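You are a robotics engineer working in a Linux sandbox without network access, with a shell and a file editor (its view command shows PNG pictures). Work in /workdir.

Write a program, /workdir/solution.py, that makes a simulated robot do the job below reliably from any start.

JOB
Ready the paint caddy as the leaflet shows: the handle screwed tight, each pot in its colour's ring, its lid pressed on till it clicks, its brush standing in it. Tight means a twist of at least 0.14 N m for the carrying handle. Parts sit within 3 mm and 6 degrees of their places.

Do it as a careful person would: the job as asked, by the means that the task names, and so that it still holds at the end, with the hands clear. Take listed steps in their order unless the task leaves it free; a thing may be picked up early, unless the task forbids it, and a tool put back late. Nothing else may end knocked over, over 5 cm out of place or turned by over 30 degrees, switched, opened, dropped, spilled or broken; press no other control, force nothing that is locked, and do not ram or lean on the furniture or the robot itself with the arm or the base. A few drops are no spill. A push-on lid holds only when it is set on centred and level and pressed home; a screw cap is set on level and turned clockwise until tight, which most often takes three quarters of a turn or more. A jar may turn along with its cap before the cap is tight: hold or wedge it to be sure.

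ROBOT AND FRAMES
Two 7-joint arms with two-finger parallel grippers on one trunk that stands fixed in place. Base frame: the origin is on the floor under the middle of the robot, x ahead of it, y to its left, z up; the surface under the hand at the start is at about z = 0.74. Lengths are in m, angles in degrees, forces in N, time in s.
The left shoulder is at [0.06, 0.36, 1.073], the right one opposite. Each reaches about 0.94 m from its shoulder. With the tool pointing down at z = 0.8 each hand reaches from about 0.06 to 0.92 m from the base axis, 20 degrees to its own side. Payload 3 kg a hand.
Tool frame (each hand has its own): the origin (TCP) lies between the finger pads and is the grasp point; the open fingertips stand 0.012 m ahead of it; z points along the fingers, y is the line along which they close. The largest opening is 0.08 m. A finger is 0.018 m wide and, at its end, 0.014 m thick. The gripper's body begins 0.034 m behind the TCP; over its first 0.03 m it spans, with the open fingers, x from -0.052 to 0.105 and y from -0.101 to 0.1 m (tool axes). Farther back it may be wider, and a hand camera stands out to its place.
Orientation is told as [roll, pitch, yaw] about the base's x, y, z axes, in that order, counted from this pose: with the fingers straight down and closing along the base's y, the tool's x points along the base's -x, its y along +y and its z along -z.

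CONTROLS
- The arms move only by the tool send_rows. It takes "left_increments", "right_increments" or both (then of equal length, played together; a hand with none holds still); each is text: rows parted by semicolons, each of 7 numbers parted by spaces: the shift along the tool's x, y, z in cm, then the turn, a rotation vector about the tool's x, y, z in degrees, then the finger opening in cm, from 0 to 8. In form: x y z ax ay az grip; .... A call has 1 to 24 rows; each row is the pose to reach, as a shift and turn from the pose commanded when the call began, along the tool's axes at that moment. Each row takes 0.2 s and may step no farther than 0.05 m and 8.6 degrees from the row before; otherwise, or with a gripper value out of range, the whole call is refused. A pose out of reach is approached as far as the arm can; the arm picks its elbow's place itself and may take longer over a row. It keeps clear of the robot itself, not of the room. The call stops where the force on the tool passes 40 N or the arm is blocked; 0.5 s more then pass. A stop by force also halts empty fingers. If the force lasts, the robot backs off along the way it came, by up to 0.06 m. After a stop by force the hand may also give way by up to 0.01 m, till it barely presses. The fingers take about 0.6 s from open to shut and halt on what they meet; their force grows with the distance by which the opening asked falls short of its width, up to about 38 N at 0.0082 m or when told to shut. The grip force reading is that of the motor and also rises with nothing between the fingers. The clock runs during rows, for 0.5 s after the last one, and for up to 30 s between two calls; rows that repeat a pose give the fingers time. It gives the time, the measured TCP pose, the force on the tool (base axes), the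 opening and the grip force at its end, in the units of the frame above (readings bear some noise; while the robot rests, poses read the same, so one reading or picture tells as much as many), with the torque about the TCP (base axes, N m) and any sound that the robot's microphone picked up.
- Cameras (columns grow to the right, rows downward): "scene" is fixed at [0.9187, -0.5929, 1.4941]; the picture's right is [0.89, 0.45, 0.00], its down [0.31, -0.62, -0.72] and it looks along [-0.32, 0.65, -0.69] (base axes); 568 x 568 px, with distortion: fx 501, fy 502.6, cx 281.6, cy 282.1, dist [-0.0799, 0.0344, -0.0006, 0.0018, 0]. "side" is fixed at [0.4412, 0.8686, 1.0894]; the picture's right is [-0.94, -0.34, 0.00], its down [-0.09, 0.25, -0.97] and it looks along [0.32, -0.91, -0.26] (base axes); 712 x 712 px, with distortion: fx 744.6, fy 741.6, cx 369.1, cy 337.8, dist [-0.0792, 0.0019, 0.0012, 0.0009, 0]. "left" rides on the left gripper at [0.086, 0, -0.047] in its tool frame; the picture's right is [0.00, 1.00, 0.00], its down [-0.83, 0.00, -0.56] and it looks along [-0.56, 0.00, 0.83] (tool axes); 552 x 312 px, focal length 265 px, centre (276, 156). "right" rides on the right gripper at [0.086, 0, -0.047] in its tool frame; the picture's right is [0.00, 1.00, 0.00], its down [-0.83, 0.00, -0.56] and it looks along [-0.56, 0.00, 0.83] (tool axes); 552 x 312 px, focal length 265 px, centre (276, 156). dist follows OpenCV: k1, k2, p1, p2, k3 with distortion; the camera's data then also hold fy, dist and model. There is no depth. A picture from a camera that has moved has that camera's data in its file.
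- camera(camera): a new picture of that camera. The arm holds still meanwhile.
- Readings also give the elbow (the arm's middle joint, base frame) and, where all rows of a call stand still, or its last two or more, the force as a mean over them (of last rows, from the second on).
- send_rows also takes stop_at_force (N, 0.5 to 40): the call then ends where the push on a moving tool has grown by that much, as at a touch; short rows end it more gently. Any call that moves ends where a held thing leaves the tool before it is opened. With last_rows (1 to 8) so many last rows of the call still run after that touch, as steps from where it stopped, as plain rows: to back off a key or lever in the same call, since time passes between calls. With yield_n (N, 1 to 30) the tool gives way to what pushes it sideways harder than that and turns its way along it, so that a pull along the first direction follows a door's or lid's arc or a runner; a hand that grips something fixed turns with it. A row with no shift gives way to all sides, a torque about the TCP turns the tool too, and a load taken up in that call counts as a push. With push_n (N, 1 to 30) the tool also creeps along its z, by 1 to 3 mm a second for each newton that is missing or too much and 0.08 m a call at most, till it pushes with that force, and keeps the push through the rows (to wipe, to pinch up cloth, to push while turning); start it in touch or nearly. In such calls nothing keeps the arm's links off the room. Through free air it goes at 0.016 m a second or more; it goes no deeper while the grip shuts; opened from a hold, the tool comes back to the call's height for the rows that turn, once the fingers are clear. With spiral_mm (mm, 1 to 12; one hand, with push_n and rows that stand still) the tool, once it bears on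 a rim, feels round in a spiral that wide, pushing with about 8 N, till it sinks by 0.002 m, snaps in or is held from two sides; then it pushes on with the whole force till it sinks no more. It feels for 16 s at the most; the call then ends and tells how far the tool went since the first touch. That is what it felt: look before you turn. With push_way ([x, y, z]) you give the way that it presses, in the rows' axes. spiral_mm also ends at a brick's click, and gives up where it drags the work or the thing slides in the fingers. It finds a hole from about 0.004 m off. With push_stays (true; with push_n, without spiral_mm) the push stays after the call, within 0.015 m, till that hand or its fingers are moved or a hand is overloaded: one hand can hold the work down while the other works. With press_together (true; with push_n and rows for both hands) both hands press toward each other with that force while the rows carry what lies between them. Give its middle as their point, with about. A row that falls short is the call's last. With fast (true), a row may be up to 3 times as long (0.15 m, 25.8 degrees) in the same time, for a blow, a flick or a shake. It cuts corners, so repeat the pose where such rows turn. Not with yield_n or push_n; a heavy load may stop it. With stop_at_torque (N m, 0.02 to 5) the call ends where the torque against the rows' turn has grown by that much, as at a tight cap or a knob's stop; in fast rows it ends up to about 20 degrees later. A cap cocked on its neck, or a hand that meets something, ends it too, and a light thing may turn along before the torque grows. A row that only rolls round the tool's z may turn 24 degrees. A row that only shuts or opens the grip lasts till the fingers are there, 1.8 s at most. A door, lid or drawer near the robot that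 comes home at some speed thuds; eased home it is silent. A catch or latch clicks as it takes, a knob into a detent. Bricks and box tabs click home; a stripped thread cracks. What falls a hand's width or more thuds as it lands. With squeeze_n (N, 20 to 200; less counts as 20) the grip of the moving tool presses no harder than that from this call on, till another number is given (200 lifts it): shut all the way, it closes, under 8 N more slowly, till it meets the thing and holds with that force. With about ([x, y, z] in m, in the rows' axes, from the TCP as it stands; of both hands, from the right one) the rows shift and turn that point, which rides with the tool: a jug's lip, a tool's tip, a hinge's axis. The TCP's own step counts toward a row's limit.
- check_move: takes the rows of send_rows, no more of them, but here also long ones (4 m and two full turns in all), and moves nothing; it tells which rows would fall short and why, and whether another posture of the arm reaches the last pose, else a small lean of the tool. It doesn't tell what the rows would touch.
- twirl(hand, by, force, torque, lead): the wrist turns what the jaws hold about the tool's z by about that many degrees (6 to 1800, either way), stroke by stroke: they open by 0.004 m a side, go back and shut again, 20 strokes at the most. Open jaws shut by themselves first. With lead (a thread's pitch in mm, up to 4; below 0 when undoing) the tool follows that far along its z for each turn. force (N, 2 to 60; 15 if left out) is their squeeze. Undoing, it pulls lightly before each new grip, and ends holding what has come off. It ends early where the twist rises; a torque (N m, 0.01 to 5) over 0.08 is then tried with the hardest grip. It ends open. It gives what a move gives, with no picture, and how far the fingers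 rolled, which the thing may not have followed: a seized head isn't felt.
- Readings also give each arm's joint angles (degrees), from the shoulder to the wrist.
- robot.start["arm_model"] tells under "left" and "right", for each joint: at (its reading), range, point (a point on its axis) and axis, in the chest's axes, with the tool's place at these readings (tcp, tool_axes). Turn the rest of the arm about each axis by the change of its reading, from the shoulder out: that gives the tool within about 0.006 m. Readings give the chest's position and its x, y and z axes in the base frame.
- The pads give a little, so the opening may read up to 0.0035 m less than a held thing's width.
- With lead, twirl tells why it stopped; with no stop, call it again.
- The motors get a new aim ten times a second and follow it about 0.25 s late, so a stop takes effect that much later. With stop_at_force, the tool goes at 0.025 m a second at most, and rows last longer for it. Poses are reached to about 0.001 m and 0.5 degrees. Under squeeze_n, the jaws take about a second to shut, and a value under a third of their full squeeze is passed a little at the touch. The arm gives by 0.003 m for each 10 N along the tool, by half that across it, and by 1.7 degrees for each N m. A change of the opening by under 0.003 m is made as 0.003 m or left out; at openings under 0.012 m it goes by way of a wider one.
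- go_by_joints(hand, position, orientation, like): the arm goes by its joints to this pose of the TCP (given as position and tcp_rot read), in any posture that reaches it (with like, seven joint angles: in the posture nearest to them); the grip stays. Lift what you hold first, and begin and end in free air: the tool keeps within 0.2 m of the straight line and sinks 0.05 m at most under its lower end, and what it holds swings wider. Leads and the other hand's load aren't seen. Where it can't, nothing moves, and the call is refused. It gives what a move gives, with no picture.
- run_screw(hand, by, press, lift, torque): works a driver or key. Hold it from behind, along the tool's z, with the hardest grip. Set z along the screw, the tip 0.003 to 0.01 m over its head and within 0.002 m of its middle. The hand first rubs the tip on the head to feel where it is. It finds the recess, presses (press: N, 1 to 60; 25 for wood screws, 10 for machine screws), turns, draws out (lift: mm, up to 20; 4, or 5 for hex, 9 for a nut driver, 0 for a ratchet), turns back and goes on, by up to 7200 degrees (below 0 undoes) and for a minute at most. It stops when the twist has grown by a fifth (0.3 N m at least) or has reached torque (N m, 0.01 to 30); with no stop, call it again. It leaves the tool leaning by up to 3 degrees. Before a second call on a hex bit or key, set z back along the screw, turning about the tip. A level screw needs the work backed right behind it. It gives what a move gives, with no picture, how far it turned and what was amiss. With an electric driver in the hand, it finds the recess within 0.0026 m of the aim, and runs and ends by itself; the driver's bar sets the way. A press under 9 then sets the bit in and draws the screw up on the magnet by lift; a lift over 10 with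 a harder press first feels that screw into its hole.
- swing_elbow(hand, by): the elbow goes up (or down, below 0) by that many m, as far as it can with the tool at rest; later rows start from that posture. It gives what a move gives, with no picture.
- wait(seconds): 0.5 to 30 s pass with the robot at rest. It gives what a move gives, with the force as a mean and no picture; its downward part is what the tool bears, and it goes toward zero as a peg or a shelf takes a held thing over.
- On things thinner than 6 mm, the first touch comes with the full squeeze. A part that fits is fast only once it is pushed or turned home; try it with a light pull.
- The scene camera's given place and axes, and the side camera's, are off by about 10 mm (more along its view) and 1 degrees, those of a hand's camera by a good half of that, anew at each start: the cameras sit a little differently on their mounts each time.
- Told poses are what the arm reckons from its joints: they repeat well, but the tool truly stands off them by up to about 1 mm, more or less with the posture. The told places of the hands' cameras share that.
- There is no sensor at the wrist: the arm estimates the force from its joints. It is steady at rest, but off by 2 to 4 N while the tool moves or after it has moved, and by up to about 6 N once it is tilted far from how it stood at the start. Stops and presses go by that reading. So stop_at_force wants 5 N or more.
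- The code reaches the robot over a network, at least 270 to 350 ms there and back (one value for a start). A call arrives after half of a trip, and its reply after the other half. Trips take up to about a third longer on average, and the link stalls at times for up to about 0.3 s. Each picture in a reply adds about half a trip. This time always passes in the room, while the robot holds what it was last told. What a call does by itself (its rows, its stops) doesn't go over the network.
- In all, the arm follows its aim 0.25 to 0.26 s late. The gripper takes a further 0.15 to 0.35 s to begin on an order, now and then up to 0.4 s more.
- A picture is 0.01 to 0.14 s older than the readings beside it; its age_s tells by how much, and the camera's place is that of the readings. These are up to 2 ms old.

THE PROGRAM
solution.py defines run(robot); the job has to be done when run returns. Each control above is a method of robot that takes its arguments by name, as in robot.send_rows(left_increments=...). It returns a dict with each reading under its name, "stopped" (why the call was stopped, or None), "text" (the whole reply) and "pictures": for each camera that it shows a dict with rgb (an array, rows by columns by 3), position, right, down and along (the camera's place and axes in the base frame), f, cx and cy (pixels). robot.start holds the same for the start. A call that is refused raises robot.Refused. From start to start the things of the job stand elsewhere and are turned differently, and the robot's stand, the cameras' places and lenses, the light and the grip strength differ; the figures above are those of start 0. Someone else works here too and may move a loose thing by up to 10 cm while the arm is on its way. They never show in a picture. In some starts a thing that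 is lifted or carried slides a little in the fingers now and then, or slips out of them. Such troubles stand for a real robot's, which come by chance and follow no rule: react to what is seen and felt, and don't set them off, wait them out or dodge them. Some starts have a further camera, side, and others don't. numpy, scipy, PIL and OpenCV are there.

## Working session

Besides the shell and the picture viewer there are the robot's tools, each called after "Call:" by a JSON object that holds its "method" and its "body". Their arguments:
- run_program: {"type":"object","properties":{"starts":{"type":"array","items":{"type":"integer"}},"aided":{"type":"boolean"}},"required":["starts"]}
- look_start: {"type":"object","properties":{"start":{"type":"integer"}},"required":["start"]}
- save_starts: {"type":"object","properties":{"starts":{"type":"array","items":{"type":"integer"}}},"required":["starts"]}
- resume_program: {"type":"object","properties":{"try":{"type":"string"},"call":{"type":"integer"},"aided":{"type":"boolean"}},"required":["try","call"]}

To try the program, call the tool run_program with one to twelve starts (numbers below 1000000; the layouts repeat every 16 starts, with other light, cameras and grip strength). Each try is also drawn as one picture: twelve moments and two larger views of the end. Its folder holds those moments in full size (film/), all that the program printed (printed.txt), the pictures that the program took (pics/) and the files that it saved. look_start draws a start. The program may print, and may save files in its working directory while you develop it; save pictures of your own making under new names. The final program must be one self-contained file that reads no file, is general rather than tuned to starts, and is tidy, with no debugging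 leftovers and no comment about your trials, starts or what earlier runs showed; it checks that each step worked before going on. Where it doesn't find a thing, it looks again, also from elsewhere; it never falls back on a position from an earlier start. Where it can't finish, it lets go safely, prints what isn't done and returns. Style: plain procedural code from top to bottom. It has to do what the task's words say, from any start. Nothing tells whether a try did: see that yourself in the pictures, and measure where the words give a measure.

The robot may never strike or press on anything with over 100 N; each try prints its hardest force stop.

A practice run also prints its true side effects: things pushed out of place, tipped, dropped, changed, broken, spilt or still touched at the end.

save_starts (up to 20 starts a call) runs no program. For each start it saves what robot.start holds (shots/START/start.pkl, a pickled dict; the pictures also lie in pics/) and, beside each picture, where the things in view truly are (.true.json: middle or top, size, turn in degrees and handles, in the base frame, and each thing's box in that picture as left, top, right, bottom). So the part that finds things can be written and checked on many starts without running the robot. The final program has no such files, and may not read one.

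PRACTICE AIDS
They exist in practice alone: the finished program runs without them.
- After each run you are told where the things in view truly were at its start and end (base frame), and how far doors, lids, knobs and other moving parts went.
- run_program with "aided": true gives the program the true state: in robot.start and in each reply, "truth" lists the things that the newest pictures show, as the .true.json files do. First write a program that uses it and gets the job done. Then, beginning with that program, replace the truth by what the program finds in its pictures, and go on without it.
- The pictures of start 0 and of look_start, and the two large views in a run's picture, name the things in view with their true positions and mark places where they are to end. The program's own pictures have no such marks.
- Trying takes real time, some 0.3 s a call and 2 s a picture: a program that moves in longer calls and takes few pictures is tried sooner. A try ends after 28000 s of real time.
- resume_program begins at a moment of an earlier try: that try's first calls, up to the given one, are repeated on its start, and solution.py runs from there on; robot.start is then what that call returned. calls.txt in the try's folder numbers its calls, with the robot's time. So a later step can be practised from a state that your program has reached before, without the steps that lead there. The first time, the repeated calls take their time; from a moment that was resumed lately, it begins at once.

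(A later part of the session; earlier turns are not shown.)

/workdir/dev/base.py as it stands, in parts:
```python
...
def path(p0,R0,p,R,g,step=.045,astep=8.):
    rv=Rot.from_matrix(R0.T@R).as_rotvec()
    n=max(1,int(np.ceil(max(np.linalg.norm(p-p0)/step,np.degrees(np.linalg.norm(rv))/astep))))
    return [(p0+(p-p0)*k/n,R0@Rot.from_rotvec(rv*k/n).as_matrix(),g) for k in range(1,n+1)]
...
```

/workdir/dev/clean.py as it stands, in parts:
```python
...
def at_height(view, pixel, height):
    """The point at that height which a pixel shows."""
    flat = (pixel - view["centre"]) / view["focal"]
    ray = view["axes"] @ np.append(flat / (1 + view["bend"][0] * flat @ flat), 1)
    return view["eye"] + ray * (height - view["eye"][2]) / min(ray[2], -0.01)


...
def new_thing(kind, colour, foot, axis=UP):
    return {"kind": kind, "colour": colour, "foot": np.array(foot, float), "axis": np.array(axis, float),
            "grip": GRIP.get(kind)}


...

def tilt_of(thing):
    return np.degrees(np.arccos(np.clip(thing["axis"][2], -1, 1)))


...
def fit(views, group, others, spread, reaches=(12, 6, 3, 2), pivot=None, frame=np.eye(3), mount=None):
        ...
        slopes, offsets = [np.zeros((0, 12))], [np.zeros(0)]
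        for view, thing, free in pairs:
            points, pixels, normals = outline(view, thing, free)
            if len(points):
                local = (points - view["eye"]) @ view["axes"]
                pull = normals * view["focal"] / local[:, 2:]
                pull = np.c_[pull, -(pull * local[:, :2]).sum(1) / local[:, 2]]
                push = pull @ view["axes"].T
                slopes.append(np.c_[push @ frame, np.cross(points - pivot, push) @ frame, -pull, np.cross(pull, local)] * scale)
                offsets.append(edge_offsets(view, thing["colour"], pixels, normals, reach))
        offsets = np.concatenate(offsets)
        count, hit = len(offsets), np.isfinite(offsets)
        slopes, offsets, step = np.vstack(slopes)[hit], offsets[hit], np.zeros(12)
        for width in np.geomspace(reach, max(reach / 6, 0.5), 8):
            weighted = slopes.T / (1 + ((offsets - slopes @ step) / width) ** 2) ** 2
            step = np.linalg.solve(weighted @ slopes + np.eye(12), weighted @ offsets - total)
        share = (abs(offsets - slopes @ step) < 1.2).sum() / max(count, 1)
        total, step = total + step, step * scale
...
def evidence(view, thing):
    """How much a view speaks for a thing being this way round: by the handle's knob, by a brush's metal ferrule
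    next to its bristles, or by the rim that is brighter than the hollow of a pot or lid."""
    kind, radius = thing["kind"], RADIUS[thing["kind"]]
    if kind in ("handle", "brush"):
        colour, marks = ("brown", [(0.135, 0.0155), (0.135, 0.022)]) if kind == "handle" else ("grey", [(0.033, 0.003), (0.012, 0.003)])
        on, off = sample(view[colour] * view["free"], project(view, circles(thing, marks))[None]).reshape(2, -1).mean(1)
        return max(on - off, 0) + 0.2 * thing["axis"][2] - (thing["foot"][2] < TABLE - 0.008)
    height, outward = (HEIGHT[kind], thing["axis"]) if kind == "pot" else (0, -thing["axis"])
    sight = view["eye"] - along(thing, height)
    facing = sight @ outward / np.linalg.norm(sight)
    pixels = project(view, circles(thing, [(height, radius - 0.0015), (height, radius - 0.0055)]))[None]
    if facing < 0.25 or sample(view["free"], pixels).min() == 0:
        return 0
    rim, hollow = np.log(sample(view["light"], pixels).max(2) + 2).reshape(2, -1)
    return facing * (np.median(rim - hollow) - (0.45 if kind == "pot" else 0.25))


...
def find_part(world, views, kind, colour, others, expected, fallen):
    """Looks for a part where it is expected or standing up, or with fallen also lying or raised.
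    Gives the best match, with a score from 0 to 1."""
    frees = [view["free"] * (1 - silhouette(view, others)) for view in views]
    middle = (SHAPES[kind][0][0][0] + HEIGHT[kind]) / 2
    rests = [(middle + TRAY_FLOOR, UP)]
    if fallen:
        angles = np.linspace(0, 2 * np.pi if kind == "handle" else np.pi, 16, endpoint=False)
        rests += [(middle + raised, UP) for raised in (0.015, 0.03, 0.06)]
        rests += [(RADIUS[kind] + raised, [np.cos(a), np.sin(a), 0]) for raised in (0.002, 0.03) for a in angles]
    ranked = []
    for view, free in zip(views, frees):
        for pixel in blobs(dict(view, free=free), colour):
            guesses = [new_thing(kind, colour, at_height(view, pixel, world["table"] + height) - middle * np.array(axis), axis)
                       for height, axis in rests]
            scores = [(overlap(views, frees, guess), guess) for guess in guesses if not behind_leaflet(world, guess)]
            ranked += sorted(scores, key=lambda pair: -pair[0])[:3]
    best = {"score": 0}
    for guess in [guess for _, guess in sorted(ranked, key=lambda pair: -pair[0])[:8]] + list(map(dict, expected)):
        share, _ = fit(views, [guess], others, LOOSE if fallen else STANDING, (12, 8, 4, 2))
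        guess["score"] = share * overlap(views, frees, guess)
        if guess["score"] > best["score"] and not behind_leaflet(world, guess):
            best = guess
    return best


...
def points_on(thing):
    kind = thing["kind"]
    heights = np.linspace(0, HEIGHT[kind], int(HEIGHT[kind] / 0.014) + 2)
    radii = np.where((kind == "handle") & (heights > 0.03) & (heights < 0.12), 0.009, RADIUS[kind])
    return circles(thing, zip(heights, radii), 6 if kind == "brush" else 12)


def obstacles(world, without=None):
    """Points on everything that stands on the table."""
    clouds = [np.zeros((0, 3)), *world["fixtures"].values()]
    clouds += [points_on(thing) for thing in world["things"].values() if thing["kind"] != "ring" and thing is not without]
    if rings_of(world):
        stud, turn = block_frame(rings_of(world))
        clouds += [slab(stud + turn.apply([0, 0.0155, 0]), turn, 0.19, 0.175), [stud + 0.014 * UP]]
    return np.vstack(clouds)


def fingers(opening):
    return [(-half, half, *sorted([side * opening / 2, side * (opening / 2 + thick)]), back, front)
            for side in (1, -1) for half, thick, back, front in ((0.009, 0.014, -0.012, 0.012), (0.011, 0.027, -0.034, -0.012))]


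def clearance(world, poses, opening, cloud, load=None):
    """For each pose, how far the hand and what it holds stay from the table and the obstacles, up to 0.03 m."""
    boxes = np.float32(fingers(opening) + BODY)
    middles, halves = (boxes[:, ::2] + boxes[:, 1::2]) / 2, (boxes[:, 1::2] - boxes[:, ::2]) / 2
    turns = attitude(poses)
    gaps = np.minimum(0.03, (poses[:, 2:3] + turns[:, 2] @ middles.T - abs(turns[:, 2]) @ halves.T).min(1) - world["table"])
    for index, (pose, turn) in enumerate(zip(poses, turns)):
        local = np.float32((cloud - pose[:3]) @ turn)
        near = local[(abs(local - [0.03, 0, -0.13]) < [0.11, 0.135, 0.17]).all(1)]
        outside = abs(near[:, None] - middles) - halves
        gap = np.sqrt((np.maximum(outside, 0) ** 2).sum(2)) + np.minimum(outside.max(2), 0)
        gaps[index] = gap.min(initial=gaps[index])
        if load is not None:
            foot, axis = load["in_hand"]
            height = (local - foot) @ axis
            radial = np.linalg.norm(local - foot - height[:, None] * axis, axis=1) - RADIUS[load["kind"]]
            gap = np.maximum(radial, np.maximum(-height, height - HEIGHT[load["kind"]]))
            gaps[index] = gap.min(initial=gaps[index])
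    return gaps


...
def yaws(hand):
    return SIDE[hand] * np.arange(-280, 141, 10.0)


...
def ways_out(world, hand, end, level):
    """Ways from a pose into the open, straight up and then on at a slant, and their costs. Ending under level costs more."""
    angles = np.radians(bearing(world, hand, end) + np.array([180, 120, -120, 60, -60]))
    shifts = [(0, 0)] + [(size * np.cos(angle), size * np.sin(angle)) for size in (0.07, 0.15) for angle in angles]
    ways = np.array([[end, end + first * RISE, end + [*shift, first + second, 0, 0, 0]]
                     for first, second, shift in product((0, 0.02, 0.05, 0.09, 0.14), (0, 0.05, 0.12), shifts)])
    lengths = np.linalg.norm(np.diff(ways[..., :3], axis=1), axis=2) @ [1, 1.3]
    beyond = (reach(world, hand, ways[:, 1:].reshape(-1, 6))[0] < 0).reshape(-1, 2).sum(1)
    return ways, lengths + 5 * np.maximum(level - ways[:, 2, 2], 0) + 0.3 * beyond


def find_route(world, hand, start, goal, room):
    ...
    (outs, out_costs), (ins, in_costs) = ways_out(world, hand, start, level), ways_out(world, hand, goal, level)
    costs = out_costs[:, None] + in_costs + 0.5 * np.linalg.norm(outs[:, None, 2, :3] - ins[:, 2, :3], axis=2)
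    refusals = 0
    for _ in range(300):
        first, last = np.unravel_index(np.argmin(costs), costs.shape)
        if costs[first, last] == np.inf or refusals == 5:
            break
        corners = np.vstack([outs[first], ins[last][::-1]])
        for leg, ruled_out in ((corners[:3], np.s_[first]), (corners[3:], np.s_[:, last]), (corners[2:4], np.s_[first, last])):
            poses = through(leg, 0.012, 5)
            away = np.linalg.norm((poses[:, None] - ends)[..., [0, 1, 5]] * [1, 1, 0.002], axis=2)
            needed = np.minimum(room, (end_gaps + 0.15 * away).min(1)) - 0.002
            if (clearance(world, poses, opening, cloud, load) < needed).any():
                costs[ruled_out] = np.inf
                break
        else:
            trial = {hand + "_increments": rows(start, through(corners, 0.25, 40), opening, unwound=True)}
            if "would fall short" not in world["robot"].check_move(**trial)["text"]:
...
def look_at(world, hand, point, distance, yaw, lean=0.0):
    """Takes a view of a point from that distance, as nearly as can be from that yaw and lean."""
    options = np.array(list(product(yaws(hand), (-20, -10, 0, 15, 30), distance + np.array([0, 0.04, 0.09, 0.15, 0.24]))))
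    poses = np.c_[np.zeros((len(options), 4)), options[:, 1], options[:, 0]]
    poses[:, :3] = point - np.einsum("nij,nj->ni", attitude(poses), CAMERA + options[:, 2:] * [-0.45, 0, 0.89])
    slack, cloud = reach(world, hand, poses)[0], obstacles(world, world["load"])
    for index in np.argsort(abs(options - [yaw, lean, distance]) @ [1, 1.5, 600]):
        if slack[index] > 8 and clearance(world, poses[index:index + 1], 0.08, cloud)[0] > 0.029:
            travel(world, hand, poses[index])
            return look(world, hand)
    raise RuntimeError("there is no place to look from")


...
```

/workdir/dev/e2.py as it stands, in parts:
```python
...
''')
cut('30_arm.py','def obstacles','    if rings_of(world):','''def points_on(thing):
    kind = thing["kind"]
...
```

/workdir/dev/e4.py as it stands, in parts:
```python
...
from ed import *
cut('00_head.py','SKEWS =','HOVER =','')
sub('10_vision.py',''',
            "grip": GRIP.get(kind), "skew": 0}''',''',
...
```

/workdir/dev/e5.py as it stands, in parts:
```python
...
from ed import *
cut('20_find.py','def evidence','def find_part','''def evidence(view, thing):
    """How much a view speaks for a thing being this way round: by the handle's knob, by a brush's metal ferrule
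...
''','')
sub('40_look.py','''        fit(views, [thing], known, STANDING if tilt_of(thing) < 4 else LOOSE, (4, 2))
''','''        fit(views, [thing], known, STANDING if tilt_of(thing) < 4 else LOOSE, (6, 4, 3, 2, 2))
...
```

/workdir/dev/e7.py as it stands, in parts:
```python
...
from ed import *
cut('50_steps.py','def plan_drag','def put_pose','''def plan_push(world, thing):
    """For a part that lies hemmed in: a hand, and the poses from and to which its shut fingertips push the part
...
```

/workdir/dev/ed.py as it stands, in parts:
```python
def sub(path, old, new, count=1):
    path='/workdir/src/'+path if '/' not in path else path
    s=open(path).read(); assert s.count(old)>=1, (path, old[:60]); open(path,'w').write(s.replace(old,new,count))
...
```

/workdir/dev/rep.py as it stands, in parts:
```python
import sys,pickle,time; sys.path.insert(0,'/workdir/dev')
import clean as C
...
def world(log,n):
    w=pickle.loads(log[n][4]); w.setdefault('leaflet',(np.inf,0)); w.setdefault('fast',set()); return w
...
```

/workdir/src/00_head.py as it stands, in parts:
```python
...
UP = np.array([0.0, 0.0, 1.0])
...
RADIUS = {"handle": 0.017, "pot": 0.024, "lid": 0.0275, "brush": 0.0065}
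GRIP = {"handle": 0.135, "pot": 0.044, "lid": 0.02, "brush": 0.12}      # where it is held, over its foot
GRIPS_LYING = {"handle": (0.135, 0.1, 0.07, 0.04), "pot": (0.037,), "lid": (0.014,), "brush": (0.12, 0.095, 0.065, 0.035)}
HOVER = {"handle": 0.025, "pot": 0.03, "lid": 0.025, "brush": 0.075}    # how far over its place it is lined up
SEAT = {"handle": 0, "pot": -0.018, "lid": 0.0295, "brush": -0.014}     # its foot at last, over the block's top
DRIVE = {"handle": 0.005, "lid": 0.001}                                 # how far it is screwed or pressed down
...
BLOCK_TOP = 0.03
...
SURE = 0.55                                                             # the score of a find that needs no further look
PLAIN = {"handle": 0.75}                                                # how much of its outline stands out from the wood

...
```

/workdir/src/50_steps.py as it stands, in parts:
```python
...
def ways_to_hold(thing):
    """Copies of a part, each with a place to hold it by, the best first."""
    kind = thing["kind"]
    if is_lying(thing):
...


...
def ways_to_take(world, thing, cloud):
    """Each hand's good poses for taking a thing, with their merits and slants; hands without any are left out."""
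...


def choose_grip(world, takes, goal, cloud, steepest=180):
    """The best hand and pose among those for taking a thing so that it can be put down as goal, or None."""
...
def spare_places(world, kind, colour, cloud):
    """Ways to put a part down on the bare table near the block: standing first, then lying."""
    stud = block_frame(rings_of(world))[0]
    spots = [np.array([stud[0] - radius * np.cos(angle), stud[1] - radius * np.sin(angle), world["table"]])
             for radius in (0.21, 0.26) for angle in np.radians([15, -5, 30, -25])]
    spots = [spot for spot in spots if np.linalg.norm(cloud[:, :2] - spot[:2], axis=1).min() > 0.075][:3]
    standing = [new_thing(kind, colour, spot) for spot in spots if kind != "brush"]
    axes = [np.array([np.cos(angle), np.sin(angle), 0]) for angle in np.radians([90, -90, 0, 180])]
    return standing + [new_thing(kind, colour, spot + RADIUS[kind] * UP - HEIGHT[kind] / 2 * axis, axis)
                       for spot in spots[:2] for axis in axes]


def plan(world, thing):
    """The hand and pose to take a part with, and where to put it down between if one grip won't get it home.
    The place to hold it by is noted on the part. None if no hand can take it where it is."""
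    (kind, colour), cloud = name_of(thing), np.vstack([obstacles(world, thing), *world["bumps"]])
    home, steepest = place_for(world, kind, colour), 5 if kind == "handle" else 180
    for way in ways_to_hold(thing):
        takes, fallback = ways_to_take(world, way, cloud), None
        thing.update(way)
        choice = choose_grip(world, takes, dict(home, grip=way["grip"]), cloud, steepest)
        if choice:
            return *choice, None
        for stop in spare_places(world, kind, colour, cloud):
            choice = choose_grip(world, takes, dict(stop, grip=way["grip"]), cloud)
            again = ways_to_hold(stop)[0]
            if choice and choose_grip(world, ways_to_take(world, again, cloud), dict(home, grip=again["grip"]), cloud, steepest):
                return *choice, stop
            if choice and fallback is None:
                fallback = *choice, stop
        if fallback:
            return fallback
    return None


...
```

```bash
cd /workdir && cat > /tmp/e.py <<'EOF'
import sys; sys.path.insert(0,'/workdir/dev')
from ed import *
sub('00_head.py','''GRIPS_LYING = {"handle": (0.135, 0.1, 0.07, 0.04), "pot": (0.037,), "lid": (0.014,), "brush": (0.12, 0.095, 0.065, 0.035)}
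''','''GRIPS_LYING = {"handle": (0.135, 0.1, 0.07, 0.04), "pot": (0.037,), "lid": (0.014,),
               "brush": (0.12, 0.095, 0.065, 0.035)}
''')
sub('00_head.py','# how much of its outline stands out from the wood','# the share of its outline that shows on wood')
sub('10_vision.py','''                slopes.append(np.c_[push @ frame, np.cross(points - pivot, push) @ frame, -pull, np.cross(pull, local)] * scale)
''','''                twist = np.cross(points - pivot, push)
                slopes.append(np.c_[push @ frame, twist @ frame, -pull, np.cross(pull, local)] * scale)
''')
sub('20_find.py','''        colour, marks = ("brown", [(0.135, 0.0155), (0.135, 0.022)]) if kind == "handle" else ("grey", [(0.033, 0.003), (0.012, 0.003)])
''','''        colour, marks = {"handle": ("brown", [(0.135, 0.0155), (0.135, 0.022)]),
                         "brush": ("grey", [(0.033, 0.003), (0.012, 0.003)])}[kind]
''')
sub('20_find.py','''            guesses = [new_thing(kind, colour, at_height(view, pixel, world["table"] + height) - middle * np.array(axis), axis)
                       for height, axis in rests]
''','''            guesses = [new_thing(kind, colour, at_height(view, pixel, world["table"] + height) - middle * axis, axis)
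                       for height, axis in rests]
''')
sub('20_find.py','''        rests += [(RADIUS[kind] + raised, [np.cos(a), np.sin(a), 0]) for raised in (0.002, 0.03) for a in angles]
''','''        rests += [(RADIUS[kind] + raised, level_axis(angle)) for raised in (0.002, 0.03) for angle in angles]
''')
sub('10_vision.py','''def tilt_of(thing):''','''def level_axis(angle):
    return np.array([np.cos(angle), np.sin(angle), 0])


def tilt_of(thing):''')
sub('50_steps.py','''    spots = [np.array([stud[0] - radius * np.cos(angle), stud[1] - radius * np.sin(angle), world["table"]])
             for radius in (0.21, 0.26) for angle in np.radians([15, -5, 30, -25])]
''','''    spots = [stud - BLOCK_TOP * UP - radius * level_axis(angle)
             for radius in (0.21, 0.26) for angle in np.radians([15, -5, 30, -25])]
''')
sub('50_steps.py','''    axes = [np.array([np.cos(angle), np.sin(angle), 0]) for angle in np.radians([90, -90, 0, 180])]
''','''    axes = [level_axis(angle) for angle in np.radians([90, -90, 0, 180])]
''')
sub('30_arm.py','''    clouds += [points_on(thing) for thing in world["things"].values() if thing["kind"] != "ring" and thing is not without]
''','''    clouds += [points_on(thing) for thing in world["things"].values()
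               if thing["kind"] != "ring" and thing is not without]
''')
sub('30_arm.py','''    return [(-half, half, *sorted([side * opening / 2, side * (opening / 2 + thick)]), back, front)
            for side in (1, -1) for half, thick, back, front in ((0.009, 0.014, -0.012, 0.012), (0.011, 0.027, -0.034, -0.012))]
''','''    """Boxes round the tip and the root of each finger."""
    return [(-half, half, *sorted([side * opening / 2, side * (opening / 2 + thick)]), back, front)
            for half, thick, back, front in ((0.009, 0.014, -0.012, 0.012), (0.011, 0.027, -0.034, -0.012))
            for side in (1, -1)]
''')
sub('30_arm.py','''    gaps = np.minimum(0.03, (poses[:, 2:3] + turns[:, 2] @ middles.T - abs(turns[:, 2]) @ halves.T).min(1) - world["table"])
''','''    lowest = (poses[:, 2:3] + turns[:, 2] @ middles.T - abs(turns[:, 2]) @ halves.T).min(1)
    gaps = np.minimum(0.03, lowest - world["table"])
''')
sub('30_arm.py','''    """Ways from a pose into the open, straight up and then on at a slant, and their costs. Ending under level costs more."""
''','''    """Ways from a pose into the open, straight up and then on at a slant, and their costs: more under level."""
''')
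sub('30_arm.py','''        for leg, ruled_out in ((corners[:3], np.s_[first]), (corners[3:], np.s_[:, last]), (corners[2:4], np.s_[first, last])):
''','''        legs = (corners[:3], np.s_[first]), (corners[3:], np.s_[:, last]), (corners[2:4], np.s_[first, last])
        for leg, ruled_out in legs:
''')
sub('40_look.py','''    options = np.array(list(product(yaws(hand), (-20, -10, 0, 15, 30), distance + np.array([0, 0.04, 0.09, 0.15, 0.24]))))
''','''    distances = distance + np.array([0, 0.04, 0.09, 0.15, 0.24])
    options = np.array(list(product(yaws(hand), (-20, -10, 0, 15, 30), distances)))
''')
sub('50_steps.py','''            again = ways_to_hold(stop)[0]
            if choice and choose_grip(world, ways_to_take(world, again, cloud), dict(home, grip=again["grip"]), cloud, steepest):
                return *choice, stop
            if choice and fallback is None:
                fallback = *choice, stop
''','''            if choice:
                again, fallback = ways_to_hold(stop)[0], fallback or (*choice, stop)
                takes_again = ways_to_take(world, again, cloud)
                if choose_grip(world, takes_again, dict(home, grip=again["grip"]), cloud, steepest):
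                    return *choice, stop
''')
EOF
python3 /tmp/e.py; dev/build.sh; awk 'length>120 {print FILENAME": "FNR": "length}' src/*.py; python3 -m pyflakes dev/clean.py 2>&1 | head; python3 - <<'EOF'
import re
s=open('/workdir/dev/clean.py').read()
for n in re.findall(r'^(?:def )?([A-Za-z_]+)(?: =|\()',s,re.M):
    if len(re.findall(r'\b'+n+r'\b',s))<2: print('unused',n)
EOF
(python3 dev/mock.py 11 4 | cut -c1-120 & python3 dev/mock.py 14 15 | cut -c1-120; wait); python3 dev/t25.py 021_start16 | tail -12 | cut -c1-150
```

```text
1382 dev/clean.py
python3.13: No module named pyflakes
unused run
The paint caddy is ready.
14 plans l l l l l l r r* l l l checks 44 routes 44 6.2s max 0.9 sim 334 real 17
   no route at 0.018 left [ 7.04e-01  4.20e-02  8.51e-01  0.00e+00 -2.00e+01 -1.80e+02] [   0.741    0.44     0.843    0
   no route at 0.018 left [  0.665  -0.135   0.809   0.    -20.    -50.   ] [ 7.04e-01  4.20e-02  8.46e-01  0.00e+00 -2.
   no route at 0.018 left [ 7.04e-01  4.20e-02  8.76e-01  0.00e+00 -2.00e+01 -1.80e+02] [  0.751  -0.138   0.819   0.   
The paint caddy is ready.
15 plans l l l l l l l r l l checks 57 routes 45 8.7s max 1.9 sim 306 real 19
   no route at 0.018 left [ 5.13e-01  1.16e-01  8.05e-01  0.00e+00 -2.00e+01 -1.20e+02] [   0.778    0.17     0.846   -0
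The paint caddy is ready.
11 plans l l l l r* l l l l l r checks 48 routes 47 7.6s max 2.3 sim 332 real 19
The paint caddy is ready.
4 plans l l l l l l r l l l checks 42 routes 42 6.8s max 1.2 sim 312 real 17
021_start16 261 3 [] | lid red e5 s0.60 tilt 180/158
021_start16 261 5 [] | lid red e2 s0.87 tilt 158/158
021_start16 475 3 [] | brush red e5 s0.70 tilt 89/90
021_start16 475 5 [] | brush red e3 s0.82 tilt 90/90
021_start16 567 3 [('brush', 'yellow')] | brush red e2 s0.72 tilt 89/90 | brush yellow e322 s0.94 tilt 0/90
021_start16 567 5 [('brush', 'yellow')] | brush red e2 s0.71 tilt 89/90 | brush yellow e965 s0.26 tilt 122/90
021_start16 567 10 [] | brush red e2 s0.69 tilt 89/90 | brush yellow e2 s0.84 tilt 92/90
021_start16 567 12 [] | brush red e2 s0.68 tilt 89/90 | brush yellow e2 s0.87 tilt 90/90
021_start16 643 3 [('brush', 'blue')] | brush red e3 s0.72 tilt 88/90 | brush blue e342 s0.68 tilt 1/90
021_start16 643 5 [('brush', 'blue')] | brush red e3 s0.68 tilt 89/90 | brush blue e342 s0.68 tilt 1/90
021_start16 643 10 [] | brush red e3 s0.67 tilt 89/90 | brush blue e40 s0.69 tilt 97/90
021_start16 643 12 [] | brush red e3 s0.69 tilt 90/90 | brush blue e4 s0.57 tilt 90/90
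```

Call:
{"method": "run_program", "body": {"starts": [1015,1016,1017,1018,1019,1020,1021,1022,1023,1024], "aided": true}}

```text
start 1015: the program ran to its end; ended at 539 s after 288 calls; force stops 0; side effects: none; picture: runs/027_start1015/film.png
truly, at the start (base frame, m): paint caddy block middle [0.669, 0.207, 0.762], turned 138.0 degrees; red paint pot middle [0.66, 0.523, 0.771], turned 131.0 degrees; stubby red brush middle [0.79, -0.138, 0.811], turned -90.0 degrees; yellow paint pot middle [0.645, 0.435, 0.771], turned -90.0 degrees; stubby yellow brush middle [0.64, -0.138, 0.811], turned -90.0 degrees; blue paint pot middle [0.8, 0.53, 0.771], turned -90.0 degrees; stubby blue brush middle [0.715, -0.138, 0.811], turned -90.0 degrees; carrying handle middle [0.795, 0.43, 0.819], turned 90.0 degrees; red funnel lid middle [0.715, -0.035, 0.755], turned 90.0 degrees; yellow funnel lid middle [0.629, -0.04, 0.755], turned 90.0 degrees; blue funnel lid middle [0.801, -0.038, 0.755], turned 90.0 degrees; lid and brush tray middle [0.715, -0.08, 0.764], turned -90.0 degrees
truly, at the end (base frame, m): paint caddy block middle [0.667, 0.209, 0.762], turned 137.0 degrees; red paint pot middle [0.737, 0.205, 0.779], turned 131.0 degrees; stubby red brush middle [0.737, 0.205, 0.824], turned 159.0 degrees; yellow paint pot middle [0.636, 0.175, 0.779], turned -80.0 degrees; stubby yellow brush middle [0.637, 0.175, 0.823], turned -90.0 degrees; blue paint pot middle [0.659, 0.279, 0.779], turned -89.0 degrees; stubby blue brush middle [0.659, 0.278, 0.823], turned -89.0 degrees; carrying handle middle [0.677, 0.22, 0.846], turned -81.0 degrees; red funnel lid middle [0.737, 0.205, 0.81], turned 0.0 degrees; yellow funnel lid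 middle [0.636, 0.175, 0.81], turned 110.0 degrees; blue funnel lid middle [0.659, 0.279, 0.81], turned 91.0 degrees
The paint caddy is ready.
real 765 calls 288

start 1016: the program ran to its end; ended at 589 s after 313 calls; force stops 0; side effects: none; picture: runs/027_start1016/film.png
truly, at the start (base frame, m): paint caddy block middle [0.745, 0.143, 0.762], turned -17.0 degrees; red paint pot middle [0.71, 0.435, 0.771], turned -179.0 degrees; stubby red brush middle [0.84, -0.238, 0.811], turned -90.0 degrees; yellow paint pot middle [0.685, 0.356, 0.771], turned -86.0 degrees; stubby yellow brush middle [0.69, -0.238, 0.811], turned -90.0 degrees; blue paint pot middle [0.834, 0.46, 0.771], turned -86.0 degrees; stubby blue brush middle [0.765, -0.238, 0.811], turned -90.0 degrees; carrying handle middle [0.835, 0.36, 0.819], turned 94.0 degrees; red funnel lid middle [0.765, -0.135, 0.755], turned 90.0 degrees; yellow funnel lid middle [0.679, -0.14, 0.755], turned 90.0 degrees; blue funnel lid middle [0.851, -0.138, 0.755], turned 90.0 degrees; lid and brush tray middle [0.765, -0.18, 0.764], turned -90.0 degrees
truly, at the end (base frame, m): paint caddy block middle [0.755, 0.147, 0.762], turned -18.0 degrees; red paint pot middle [0.69, 0.118, 0.779], turned -180.0 degrees; stubby red brush middle [0.69, 0.118, 0.823], turned -90.0 degrees; yellow paint pot middle [0.769, 0.191, 0.779], turned -74.0 degrees; stubby yellow brush middle [0.769, 0.191, 0.823], turned -90.0 degrees; blue paint pot middle [0.792, 0.085, 0.779], turned -75.0 degrees; stubby blue brush middle [0.791, 0.085, 0.823], turned -109.0 degrees; carrying handle middle [0.75, 0.132, 0.846], turned -136.0 degrees; red funnel lid middle [0.69, 0.118, 0.81], turned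 115.0 degrees; yellow funnel lid middle [0.769, 0.191, 0.81], turned 58.0 degrees; blue funnel lid middle [0.792, 0.085, 0.81], turned -169.0 degrees; purple dabber middle [0.42, 0.83, 0.765], turned -90.0 degrees; orange dabber middle [0.471, 0.919, 0.769], turned -90.0 degrees; yellow painting shirt middle [0.647, 0.858, 0.772], its own corners (two of the hem, then the upper outer ends) [[0.63, 0.812, 0.741], [0.635, 0.877, 0.741], [0.63, 0.944, 0.741], [0.688, 0.797, 0.741]], the middle of its top edge [0.64, 0.899, 0.774], 19% lying open; white tub middle [0.44, 0.95, 0.76], turned -90.0 degrees
The paint caddy is ready.
real 806 calls 313

start 1017: the program ran to its end; ended at 573 s after 317 calls; force stops 0; side effects: none; picture: runs/027_start1017/film.png
truly, at the start (base frame, m): paint caddy block middle [0.667, 0.117, 0.762], turned 15.0 degrees; red paint pot middle [0.712, 0.431, 0.771], turned -74.0 degrees; stubby red brush middle [0.777, -0.229, 0.811], turned -85.0 degrees; yellow paint pot middle [0.635, 0.344, 0.771], turned -78.0 degrees; stubby yellow brush middle [0.628, -0.241, 0.811], turned -85.0 degrees; blue paint pot middle [0.768, 0.468, 0.771], turned -78.0 degrees; stubby blue brush middle [0.702, -0.235, 0.811], turned -85.0 degrees; carrying handle middle [0.783, 0.369, 0.819], turned 102.0 degrees; red funnel lid middle [0.682, -0.14, 0.755], turned 0.0 degrees; yellow funnel lid middle [0.609, -0.144, 0.755], turned 95.0 degrees; blue funnel lid middle [0.78, -0.128, 0.755], turned 95.0 degrees; lid and brush tray middle [0.698, -0.177, 0.764], turned -85.0 degrees; paint pot tray middle [0.694, 0.402, 0.749], turned -78.0 degrees; paint caddy leaflet middle [0.965, 0.1, 0.873], turned -90.0 degrees
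truly, at the end (base frame, m): paint caddy block middle [0.668, 0.117, 0.762], turned 15.0 degrees; red paint pot middle [0.628, 0.059, 0.779], turned -73.0 degrees; stubby red brush middle [0.628, 0.059, 0.823], turned -85.0 degrees; yellow paint pot middle [0.656, 0.163, 0.779], turned -80.0 degrees; stubby yellow brush middle [0.656, 0.162, 0.823], turned -86.0 degrees; blue paint pot middle [0.732, 0.086, 0.779], turned -98.0 degrees; stubby blue brush middle [0.731, 0.086, 0.823], turned -74.0 degrees; carrying handle middle [0.672, 0.102, 0.846], turned -43.0 degrees; red funnel lid middle [0.628, 0.059, 0.81], turned 49.0 degrees; yellow funnel lid middle [0.656, 0.163, 0.81], turned 94.0 degrees; blue funnel lid middle [0.732, 0.086, 0.81], turned -125.0 degrees; purple dabber middle [0.37, 0.83, 0.765], turned -90.0 degrees; orange dabber middle [0.421, 0.919, 0.769], turned -90.0 degrees; yellow painting shirt middle [0.597, 0.858, 0.772], its own corners (two of the hem, then the upper outer ends) [[0.58, 0.812, 0.741], [0.585, 0.877, 0.741], [0.58, 0.944, 0.741], [0.638, 0.797, 0.741]], the middle of its top edge [0.59, 0.899, 0.774], 19% lying open; white tub middle [0.39, 0.95, 0.76], turned -90.0 degrees
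red pot: it is no longer where it was
The paint caddy is ready.
real 807 calls 317

start 1018: the program ran to its end; ended at 525 s after 290 calls; force stops 0; side effects: none; picture: runs/027_start1018/film.png
truly, at the start (base frame, m): paint caddy block middle [0.644, 0.154, 0.762], turned 98.0 degrees; red paint pot middle [0.697, 0.521, 0.771], turned -95.0 degrees; stubby red brush middle [0.79, -0.138, 0.811], turned -90.0 degrees; yellow paint pot middle [0.622, 0.434, 0.771], turned -95.0 degrees; stubby yellow brush middle [0.64, -0.138, 0.811], turned -90.0 degrees; blue paint pot middle [0.784, 0.516, 0.771], turned -95.0 degrees; stubby blue brush middle [0.715, -0.138, 0.811], turned -90.0 degrees; carrying handle middle [0.771, 0.417, 0.819], turned 85.0 degrees; red funnel lid middle [0.724, -0.058, 0.755], turned -15.0 degrees; yellow funnel lid middle [0.629, -0.04, 0.755], turned 90.0 degrees; blue funnel lid middle [0.801, -0.038, 0.755], turned 90.0 degrees; lid and brush tray middle [0.715, -0.08, 0.764], turned -90.0 degrees; paint pot tray middle [0.695, 0.473, 0.749], turned -95.0 degrees; paint caddy leaflet middle [0.966, 0.221, 0.873], turned -90.0 degrees
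truly, at the end (base frame, m): paint caddy block middle [0.65, 0.159, 0.762], turned 90.0 degrees; red paint pot middle [0.696, 0.105, 0.779], turned -134.0 degrees; stubby red brush middle [0.695, 0.104, 0.823], turned -90.0 degrees; yellow paint pot middle [0.604, 0.159, 0.779], turned -95.0 degrees; stubby yellow brush middle [0.604, 0.159, 0.823], turned -90.0 degrees; blue paint pot middle [0.697, 0.213, 0.779], turned -105.0 degrees; stubby blue brush middle [0.697, 0.214, 0.823], turned -119.0 degrees; carrying handle middle [0.665, 0.159, 0.846], turned 147.0 degrees; red funnel lid middle [0.696, 0.105, 0.81], turned -86.0 degrees; yellow funnel lid middle [0.604, 0.159, 0.81], turned 90.0 degrees; blue funnel lid middle [0.697, 0.213, 0.81], turned 59.0 degrees; purple dabber middle [0.37, 0.93, 0.765], turned -90.0 degrees; yellow painting shirt middle [0.597, 0.958, 0.772], its own corners (two of the hem, then the upper outer ends) [[0.58, 0.912, 0.741], [0.585, 0.977, 0.741], [0.58, 1.044, 0.741], [0.638, 0.897, 0.741]], the middle of its top edge [0.59, 0.999, 0.774], 19% lying open; orange dabber middle [0.421, 1.019, 0.769], turned -90.0 degrees
The paint caddy is ready.
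real 733 calls 290

start 1019: the program ran to its end; ended at 633 s after 361 calls; force stops 0; side effects: none; picture: runs/027_start1019/film.png
truly, at the start (base frame, m): paint caddy block middle [0.708, 0.184, 0.762], turned 30.0 degrees; red paint pot middle [0.761, 0.49, 0.771], turned -92.0 degrees; stubby red brush middle [0.84, -0.188, 0.811], turned -90.0 degrees; yellow paint pot middle [0.69, 0.399, 0.771], turned -92.0 degrees; stubby yellow brush middle [0.69, -0.188, 0.811], turned -90.0 degrees; blue paint pot middle [0.848, 0.489, 0.771], turned -92.0 degrees; stubby blue brush middle [0.765, -0.188, 0.811], turned -90.0 degrees; carrying handle middle [0.84, 0.389, 0.819], turned 88.0 degrees; red funnel lid middle [0.765, -0.085, 0.755], turned 90.0 degrees; yellow funnel lid middle [0.679, -0.09, 0.755], turned 90.0 degrees; blue funnel lid middle [0.851, -0.088, 0.755], turned 90.0 degrees; lid and brush tray middle [0.765, -0.13, 0.764], turned -90.0 degrees
truly, at the end (base frame, m): paint caddy block middle [0.713, 0.185, 0.762], turned 29.0 degrees; red paint pot middle [0.687, 0.118, 0.779], turned -92.0 degrees; stubby red brush middle [0.687, 0.119, 0.823], turned -91.0 degrees; yellow paint pot middle [0.69, 0.225, 0.779], turned -94.0 degrees; stubby yellow brush middle [0.689, 0.225, 0.823], turned -90.0 degrees; blue paint pot middle [0.782, 0.169, 0.779], turned 177.0 degrees; stubby blue brush middle [0.781, 0.169, 0.823], turned 180.0 degrees; carrying handle middle [0.72, 0.171, 0.846], turned 126.0 degrees; red funnel lid middle [0.687, 0.118, 0.81], turned 145.0 degrees; yellow funnel lid middle [0.69, 0.225, 0.81], turned 90.0 degrees; blue funnel lid middle [0.782, 0.169, 0.81], turned 90.0 degrees
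red brush: it slipped out of the fingers
The paint caddy is ready.
real 885 calls 361

start 1020: the program ran to its end; ended at 513 s after 292 calls; force stops 0; side effects: none; picture: runs/027_start1020/film.png
truly, at the start (base frame, m): paint caddy block middle [0.673, 0.233, 0.762], turned -8.0 degrees; red paint pot middle [0.675, 0.512, 0.771], turned 116.0 degrees; stubby red brush middle [0.726, -0.135, 0.811], turned -92.0 degrees; yellow paint pot middle [0.589, 0.436, 0.771], turned -91.0 degrees; stubby yellow brush middle [0.576, -0.13, 0.811], turned -92.0 degrees; blue paint pot middle [0.745, 0.529, 0.771], turned -91.0 degrees; stubby blue brush middle [0.651, -0.133, 0.811], turned -92.0 degrees; carrying handle middle [0.739, 0.429, 0.819], turned 89.0 degrees; red funnel lid middle [0.655, -0.03, 0.755], turned 88.0 degrees; yellow funnel lid middle [0.569, -0.032, 0.755], turned 88.0 degrees; blue funnel lid middle [0.741, -0.036, 0.755], turned 88.0 degrees; paint caddy leaflet middle [0.917, 0.186, 0.873], turned -89.0 degrees; lid and brush tray middle [0.653, -0.075, 0.764], turned -92.0 degrees; paint pot tray middle [0.66, 0.48, 0.749], turned -91.0 degrees
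truly, at the end (base frame, m): paint caddy block middle [0.684, 0.236, 0.762], turned -11.0 degrees; red paint pot middle [0.621, 0.201, 0.779], turned 114.0 degrees; stubby red brush middle [0.621, 0.201, 0.823], turned -92.0 degrees; yellow paint pot middle [0.693, 0.282, 0.779], turned -101.0 degrees; stubby yellow brush middle [0.693, 0.282, 0.823], turned -92.0 degrees; blue paint pot middle [0.727, 0.179, 0.779], turned -121.0 degrees; stubby blue brush middle [0.727, 0.179, 0.823], turned -172.0 degrees; carrying handle middle [0.681, 0.221, 0.846], turned -133.0 degrees; red funnel lid middle [0.621, 0.201, 0.81], turned 107.0 degrees; yellow funnel lid middle [0.693, 0.282, 0.81], turned 77.0 degrees; blue funnel lid middle [0.727, 0.179, 0.81], turned -43.0 degrees; purple dabber middle [0.32, 0.93, 0.765], turned -90.0 degrees; yellow painting shirt middle [0.547, 0.958, 0.772], its own corners (two of the hem, then the upper outer ends) [[0.53, 0.912, 0.741], [0.535, 0.977, 0.741], [0.53, 1.044, 0.741], [0.588, 0.897, 0.741]], the middle of its top edge [0.54, 0.999, 0.774], 19% lying open; paint pot tray middle [0.66, 0.48, 0.749], turned -91.0 degrees
The paint caddy is ready.
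real 743 calls 292

start 1021: the program ran to its end; ended at 504 s after 277 calls; force stops 0; side effects: none; picture: runs/027_start1021/film.png
truly, at the start (base frame, m): paint caddy block middle [0.616, 0.185, 0.762], turned 14.0 degrees; red paint pot middle [0.628, 0.513, 0.771], turned -13.0 degrees; stubby red brush middle [0.722, -0.142, 0.811], turned -92.0 degrees; yellow paint pot middle [0.583, 0.432, 0.771], turned -96.0 degrees; stubby yellow brush middle [0.572, -0.138, 0.811], turned -92.0 degrees; blue paint pot middle [0.748, 0.51, 0.771], turned -96.0 degrees; stubby blue brush middle [0.647, -0.14, 0.811], turned -92.0 degrees; carrying handle middle [0.732, 0.411, 0.819], turned 84.0 degrees; red funnel lid middle [0.659, -0.048, 0.755], turned -23.0 degrees; yellow funnel lid middle [0.564, -0.04, 0.755], turned 88.0 degrees; blue funnel lid middle [0.736, -0.042, 0.755], turned 88.0 degrees; paint pot tray middle [0.658, 0.47, 0.749], turned -96.0 degrees; paint caddy leaflet middle [0.915, 0.2, 0.873], turned -90.0 degrees; lid and brush tray middle [0.648, -0.082, 0.764], turned -92.0 degrees
truly, at the end (base frame, m): paint caddy block middle [0.619, 0.186, 0.762], turned 14.0 degrees; red paint pot middle [0.578, 0.129, 0.779], turned -13.0 degrees; stubby red brush middle [0.578, 0.129, 0.823], turned -81.0 degrees; yellow paint pot middle [0.609, 0.231, 0.779], turned -66.0 degrees; stubby yellow brush middle [0.609, 0.23, 0.823], turned -91.0 degrees; blue paint pot middle [0.681, 0.153, 0.779], turned -109.0 degrees; stubby blue brush middle [0.681, 0.152, 0.823], turned -141.0 degrees; carrying handle middle [0.623, 0.171, 0.846], turned -65.0 degrees; red funnel lid middle [0.578, 0.129, 0.81], turned 38.0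 degrees; yellow funnel lid middle [0.609, 0.231, 0.81], turned 88.0 degrees; blue funnel lid middle [0.681, 0.153, 0.81], turned -34.0 degrees; purple dabber middle [0.32, 0.93, 0.765], turned -90.0 degrees; yellow painting shirt middle [0.547, 0.958, 0.772], its own corners (two of the hem, then the upper outer ends) [[0.53, 0.912, 0.741], [0.535, 0.977, 0.741], [0.53, 1.044, 0.741], [0.588, 0.897, 0.741]], the middle of its top edge [0.54, 0.999, 0.774], 19% lying open; paint pot tray middle [0.658, 0.47, 0.749], turned -96.0 degrees; orange dabber middle [0.371, 1.019, 0.769], turned -90.0 degrees
The paint caddy is ready.
real 709 calls 277

start 1022: the program ran to its end; ended at 590 s after 316 calls; force stops 0; side effects: none; picture: runs/027_start1022/film.png
truly, at the start (base frame, m): paint caddy block middle [0.663, 0.127, 0.762], turned -180.0 degrees; red paint pot middle [0.721, 0.418, 0.771], turned -140.0 degrees; stubby red brush middle [0.765, -0.242, 0.811], turned -92.0 degrees; yellow paint pot middle [0.641, 0.347, 0.771], turned -91.0 degrees; stubby yellow brush middle [0.616, -0.237, 0.811], turned -92.0 degrees; blue paint pot middle [0.797, 0.44, 0.771], turned -91.0 degrees; stubby blue brush middle [0.691, -0.24, 0.811], turned -92.0 degrees; carrying handle middle [0.791, 0.34, 0.819], turned 89.0 degrees; red funnel lid middle [0.693, -0.137, 0.755], turned 88.0 degrees; yellow funnel lid middle [0.607, -0.139, 0.755], turned 88.0 degrees; blue funnel lid middle [0.779, -0.142, 0.755], turned 88.0 degrees; lid and brush tray middle [0.692, -0.182, 0.764], turned -92.0 degrees; paint pot tray middle [0.712, 0.391, 0.749], turned -91.0 degrees
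truly, at the end (base frame, m): paint caddy block middle [0.658, 0.128, 0.762], turned -179.0 degrees; red paint pot middle [0.712, 0.176, 0.779], turned -112.0 degrees; stubby red brush middle [0.712, 0.175, 0.823], turned 86.0 degrees; yellow paint pot middle [0.659, 0.081, 0.779], turned -91.0 degrees; stubby yellow brush middle [0.659, 0.081, 0.823], turned -52.0 degrees; blue paint pot middle [0.605, 0.174, 0.779], turned -92.0 degrees; stubby blue brush middle [0.605, 0.173, 0.823], turned -92.0 degrees; carrying handle middle [0.658, 0.144, 0.846], turned -119.0 degrees; red funnel lid middle [0.712, 0.176, 0.81], turned 28.0 degrees; yellow funnel lid middle [0.659, 0.081, 0.81], turned 139.0 degrees; blue funnel lid middle [0.605, 0.174, 0.81], turned 108.0 degrees
The paint caddy is ready.
real 808 calls 316

start 1023: the program ran to its end; ended at 613 s after 334 calls; force stops 0; side effects: none; picture: runs/027_start1023/film.png
truly, at the start (base frame, m): paint caddy block middle [0.65, 0.088, 0.762], turned 98.0 degrees; red paint pot middle [0.654, 0.437, 0.771], turned -89.0 degrees; stubby red brush middle [0.74, -0.238, 0.811], turned -90.0 degrees; yellow paint pot middle [0.588, 0.342, 0.771], turned -89.0 degrees; stubby yellow brush middle [0.59, -0.238, 0.811], turned -90.0 degrees; blue paint pot middle [0.741, 0.441, 0.771], turned -89.0 degrees; stubby blue brush middle [0.665, -0.238, 0.811], turned -90.0 degrees; carrying handle middle [0.738, 0.34, 0.819], turned 91.0 degrees; red funnel lid middle [0.665, -0.135, 0.755], turned 90.0 degrees; yellow funnel lid middle [0.579, -0.14, 0.755], turned 90.0 degrees; blue funnel lid middle [0.751, -0.138, 0.755], turned 90.0 degrees; lid and brush tray middle [0.665,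 -0.18, 0.764], turned -90.0 degrees; paint pot tray middle [0.657, 0.389, 0.749], turned -89.0 degrees; paint caddy leaflet middle [0.922, 0.07, 0.873], turned -90.0 degrees
truly, at the end (base frame, m): paint caddy block middle [0.645, 0.088, 0.762], turned 96.0 degrees; red paint pot middle [0.698, 0.04, 0.779], turned -178.0 degrees; stubby red brush middle [0.697, 0.039, 0.823], turned -90.0 degrees; yellow paint pot middle [0.599, 0.083, 0.779], turned -91.0 degrees; stubby yellow brush middle [0.598, 0.082, 0.823], turned -89.0 degrees; blue paint pot middle [0.686, 0.147, 0.779], turned 107.0 degrees; stubby blue brush middle [0.687, 0.147, 0.823], turned -110.0 degrees; carrying handle middle [0.661, 0.089, 0.846], turned -79.0 degrees; red funnel lid middle [0.698, 0.04, 0.81], turned -50.0 degrees; yellow funnel lid middle [0.599, 0.083, 0.81], turned 89.0 degrees; blue funnel lid middle [0.686, 0.147, 0.81], turned 60.0 degrees
red pot: it is no longer where it was
blue pot: it slipped out of the fingers
The paint caddy is ready.
real 872 calls 334

start 1024: the program ran to its end; ended at 541 s after 296 calls; force stops 0; side effects: none; picture: runs/027_start1024/film.png
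truly, at the start (base frame, m): paint caddy block middle [0.69, 0.083, 0.762], turned 152.0 degrees; red paint pot middle [0.729, 0.407, 0.771], turned 114.0 degrees; stubby red brush middle [0.826, -0.234, 0.811], turned -88.0 degrees; yellow paint pot middle [0.675, 0.344, 0.771], turned -100.0 degrees; stubby yellow brush middle [0.676, -0.24, 0.811], turned -88.0 degrees; blue paint pot middle [0.844, 0.411, 0.771], turned -100.0 degrees; stubby blue brush middle [0.751, -0.237, 0.811], turned -88.0 degrees; carrying handle middle [0.822, 0.314, 0.819], turned 80.0 degrees; red funnel lid middle [0.747, -0.134, 0.755], turned 92.0 degrees; yellow funnel lid middle [0.662, -0.142, 0.755], turned 92.0 degrees; blue funnel lid middle [0.833, -0.134, 0.755], turned 92.0 degrees; paint pot tray middle [0.751, 0.376, 0.749], turned -100.0 degrees; paint caddy leaflet middle [1.021, 0.087, 0.873], turned -90.0 degrees
truly, at the end (base frame, m): paint caddy block middle [0.689, 0.083, 0.762], turned 149.0 degrees; red paint pot middle [0.76, 0.094, 0.779], turned 114.0 degrees; stubby red brush middle [0.76, 0.094, 0.823], turned -77.0 degrees; yellow paint pot middle [0.666, 0.043, 0.779], turned -89.0 degrees; stubby yellow brush middle [0.667, 0.043, 0.823], turned -58.0 degrees; blue paint pot middle [0.668, 0.15, 0.779], turned -140.0 degrees; stubby blue brush middle [0.668, 0.15, 0.823], turned -88.0 degrees; carrying handle middle [0.697, 0.096, 0.846], turned 137.0 degrees; red funnel lid middle [0.76, 0.094, 0.81], turned 2.0 degrees; yellow funnel lid middle [0.666, 0.043, 0.81], turned 122.0 degrees; blue funnel lid middle [0.668, 0.15, 0.81], turned 104.0 degrees; yellow painting shirt middle [0.647, 0.858, 0.772], its own corners (two of the hem, then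 the upper outer ends) [[0.63, 0.812, 0.741], [0.635, 0.877, 0.741], [0.63, 0.944, 0.741], [0.688, 0.798, 0.741]], the middle of its top edge [0.64, 0.899, 0.774], 19% lying open
The paint caddy is ready.
real 750 calls 296
```

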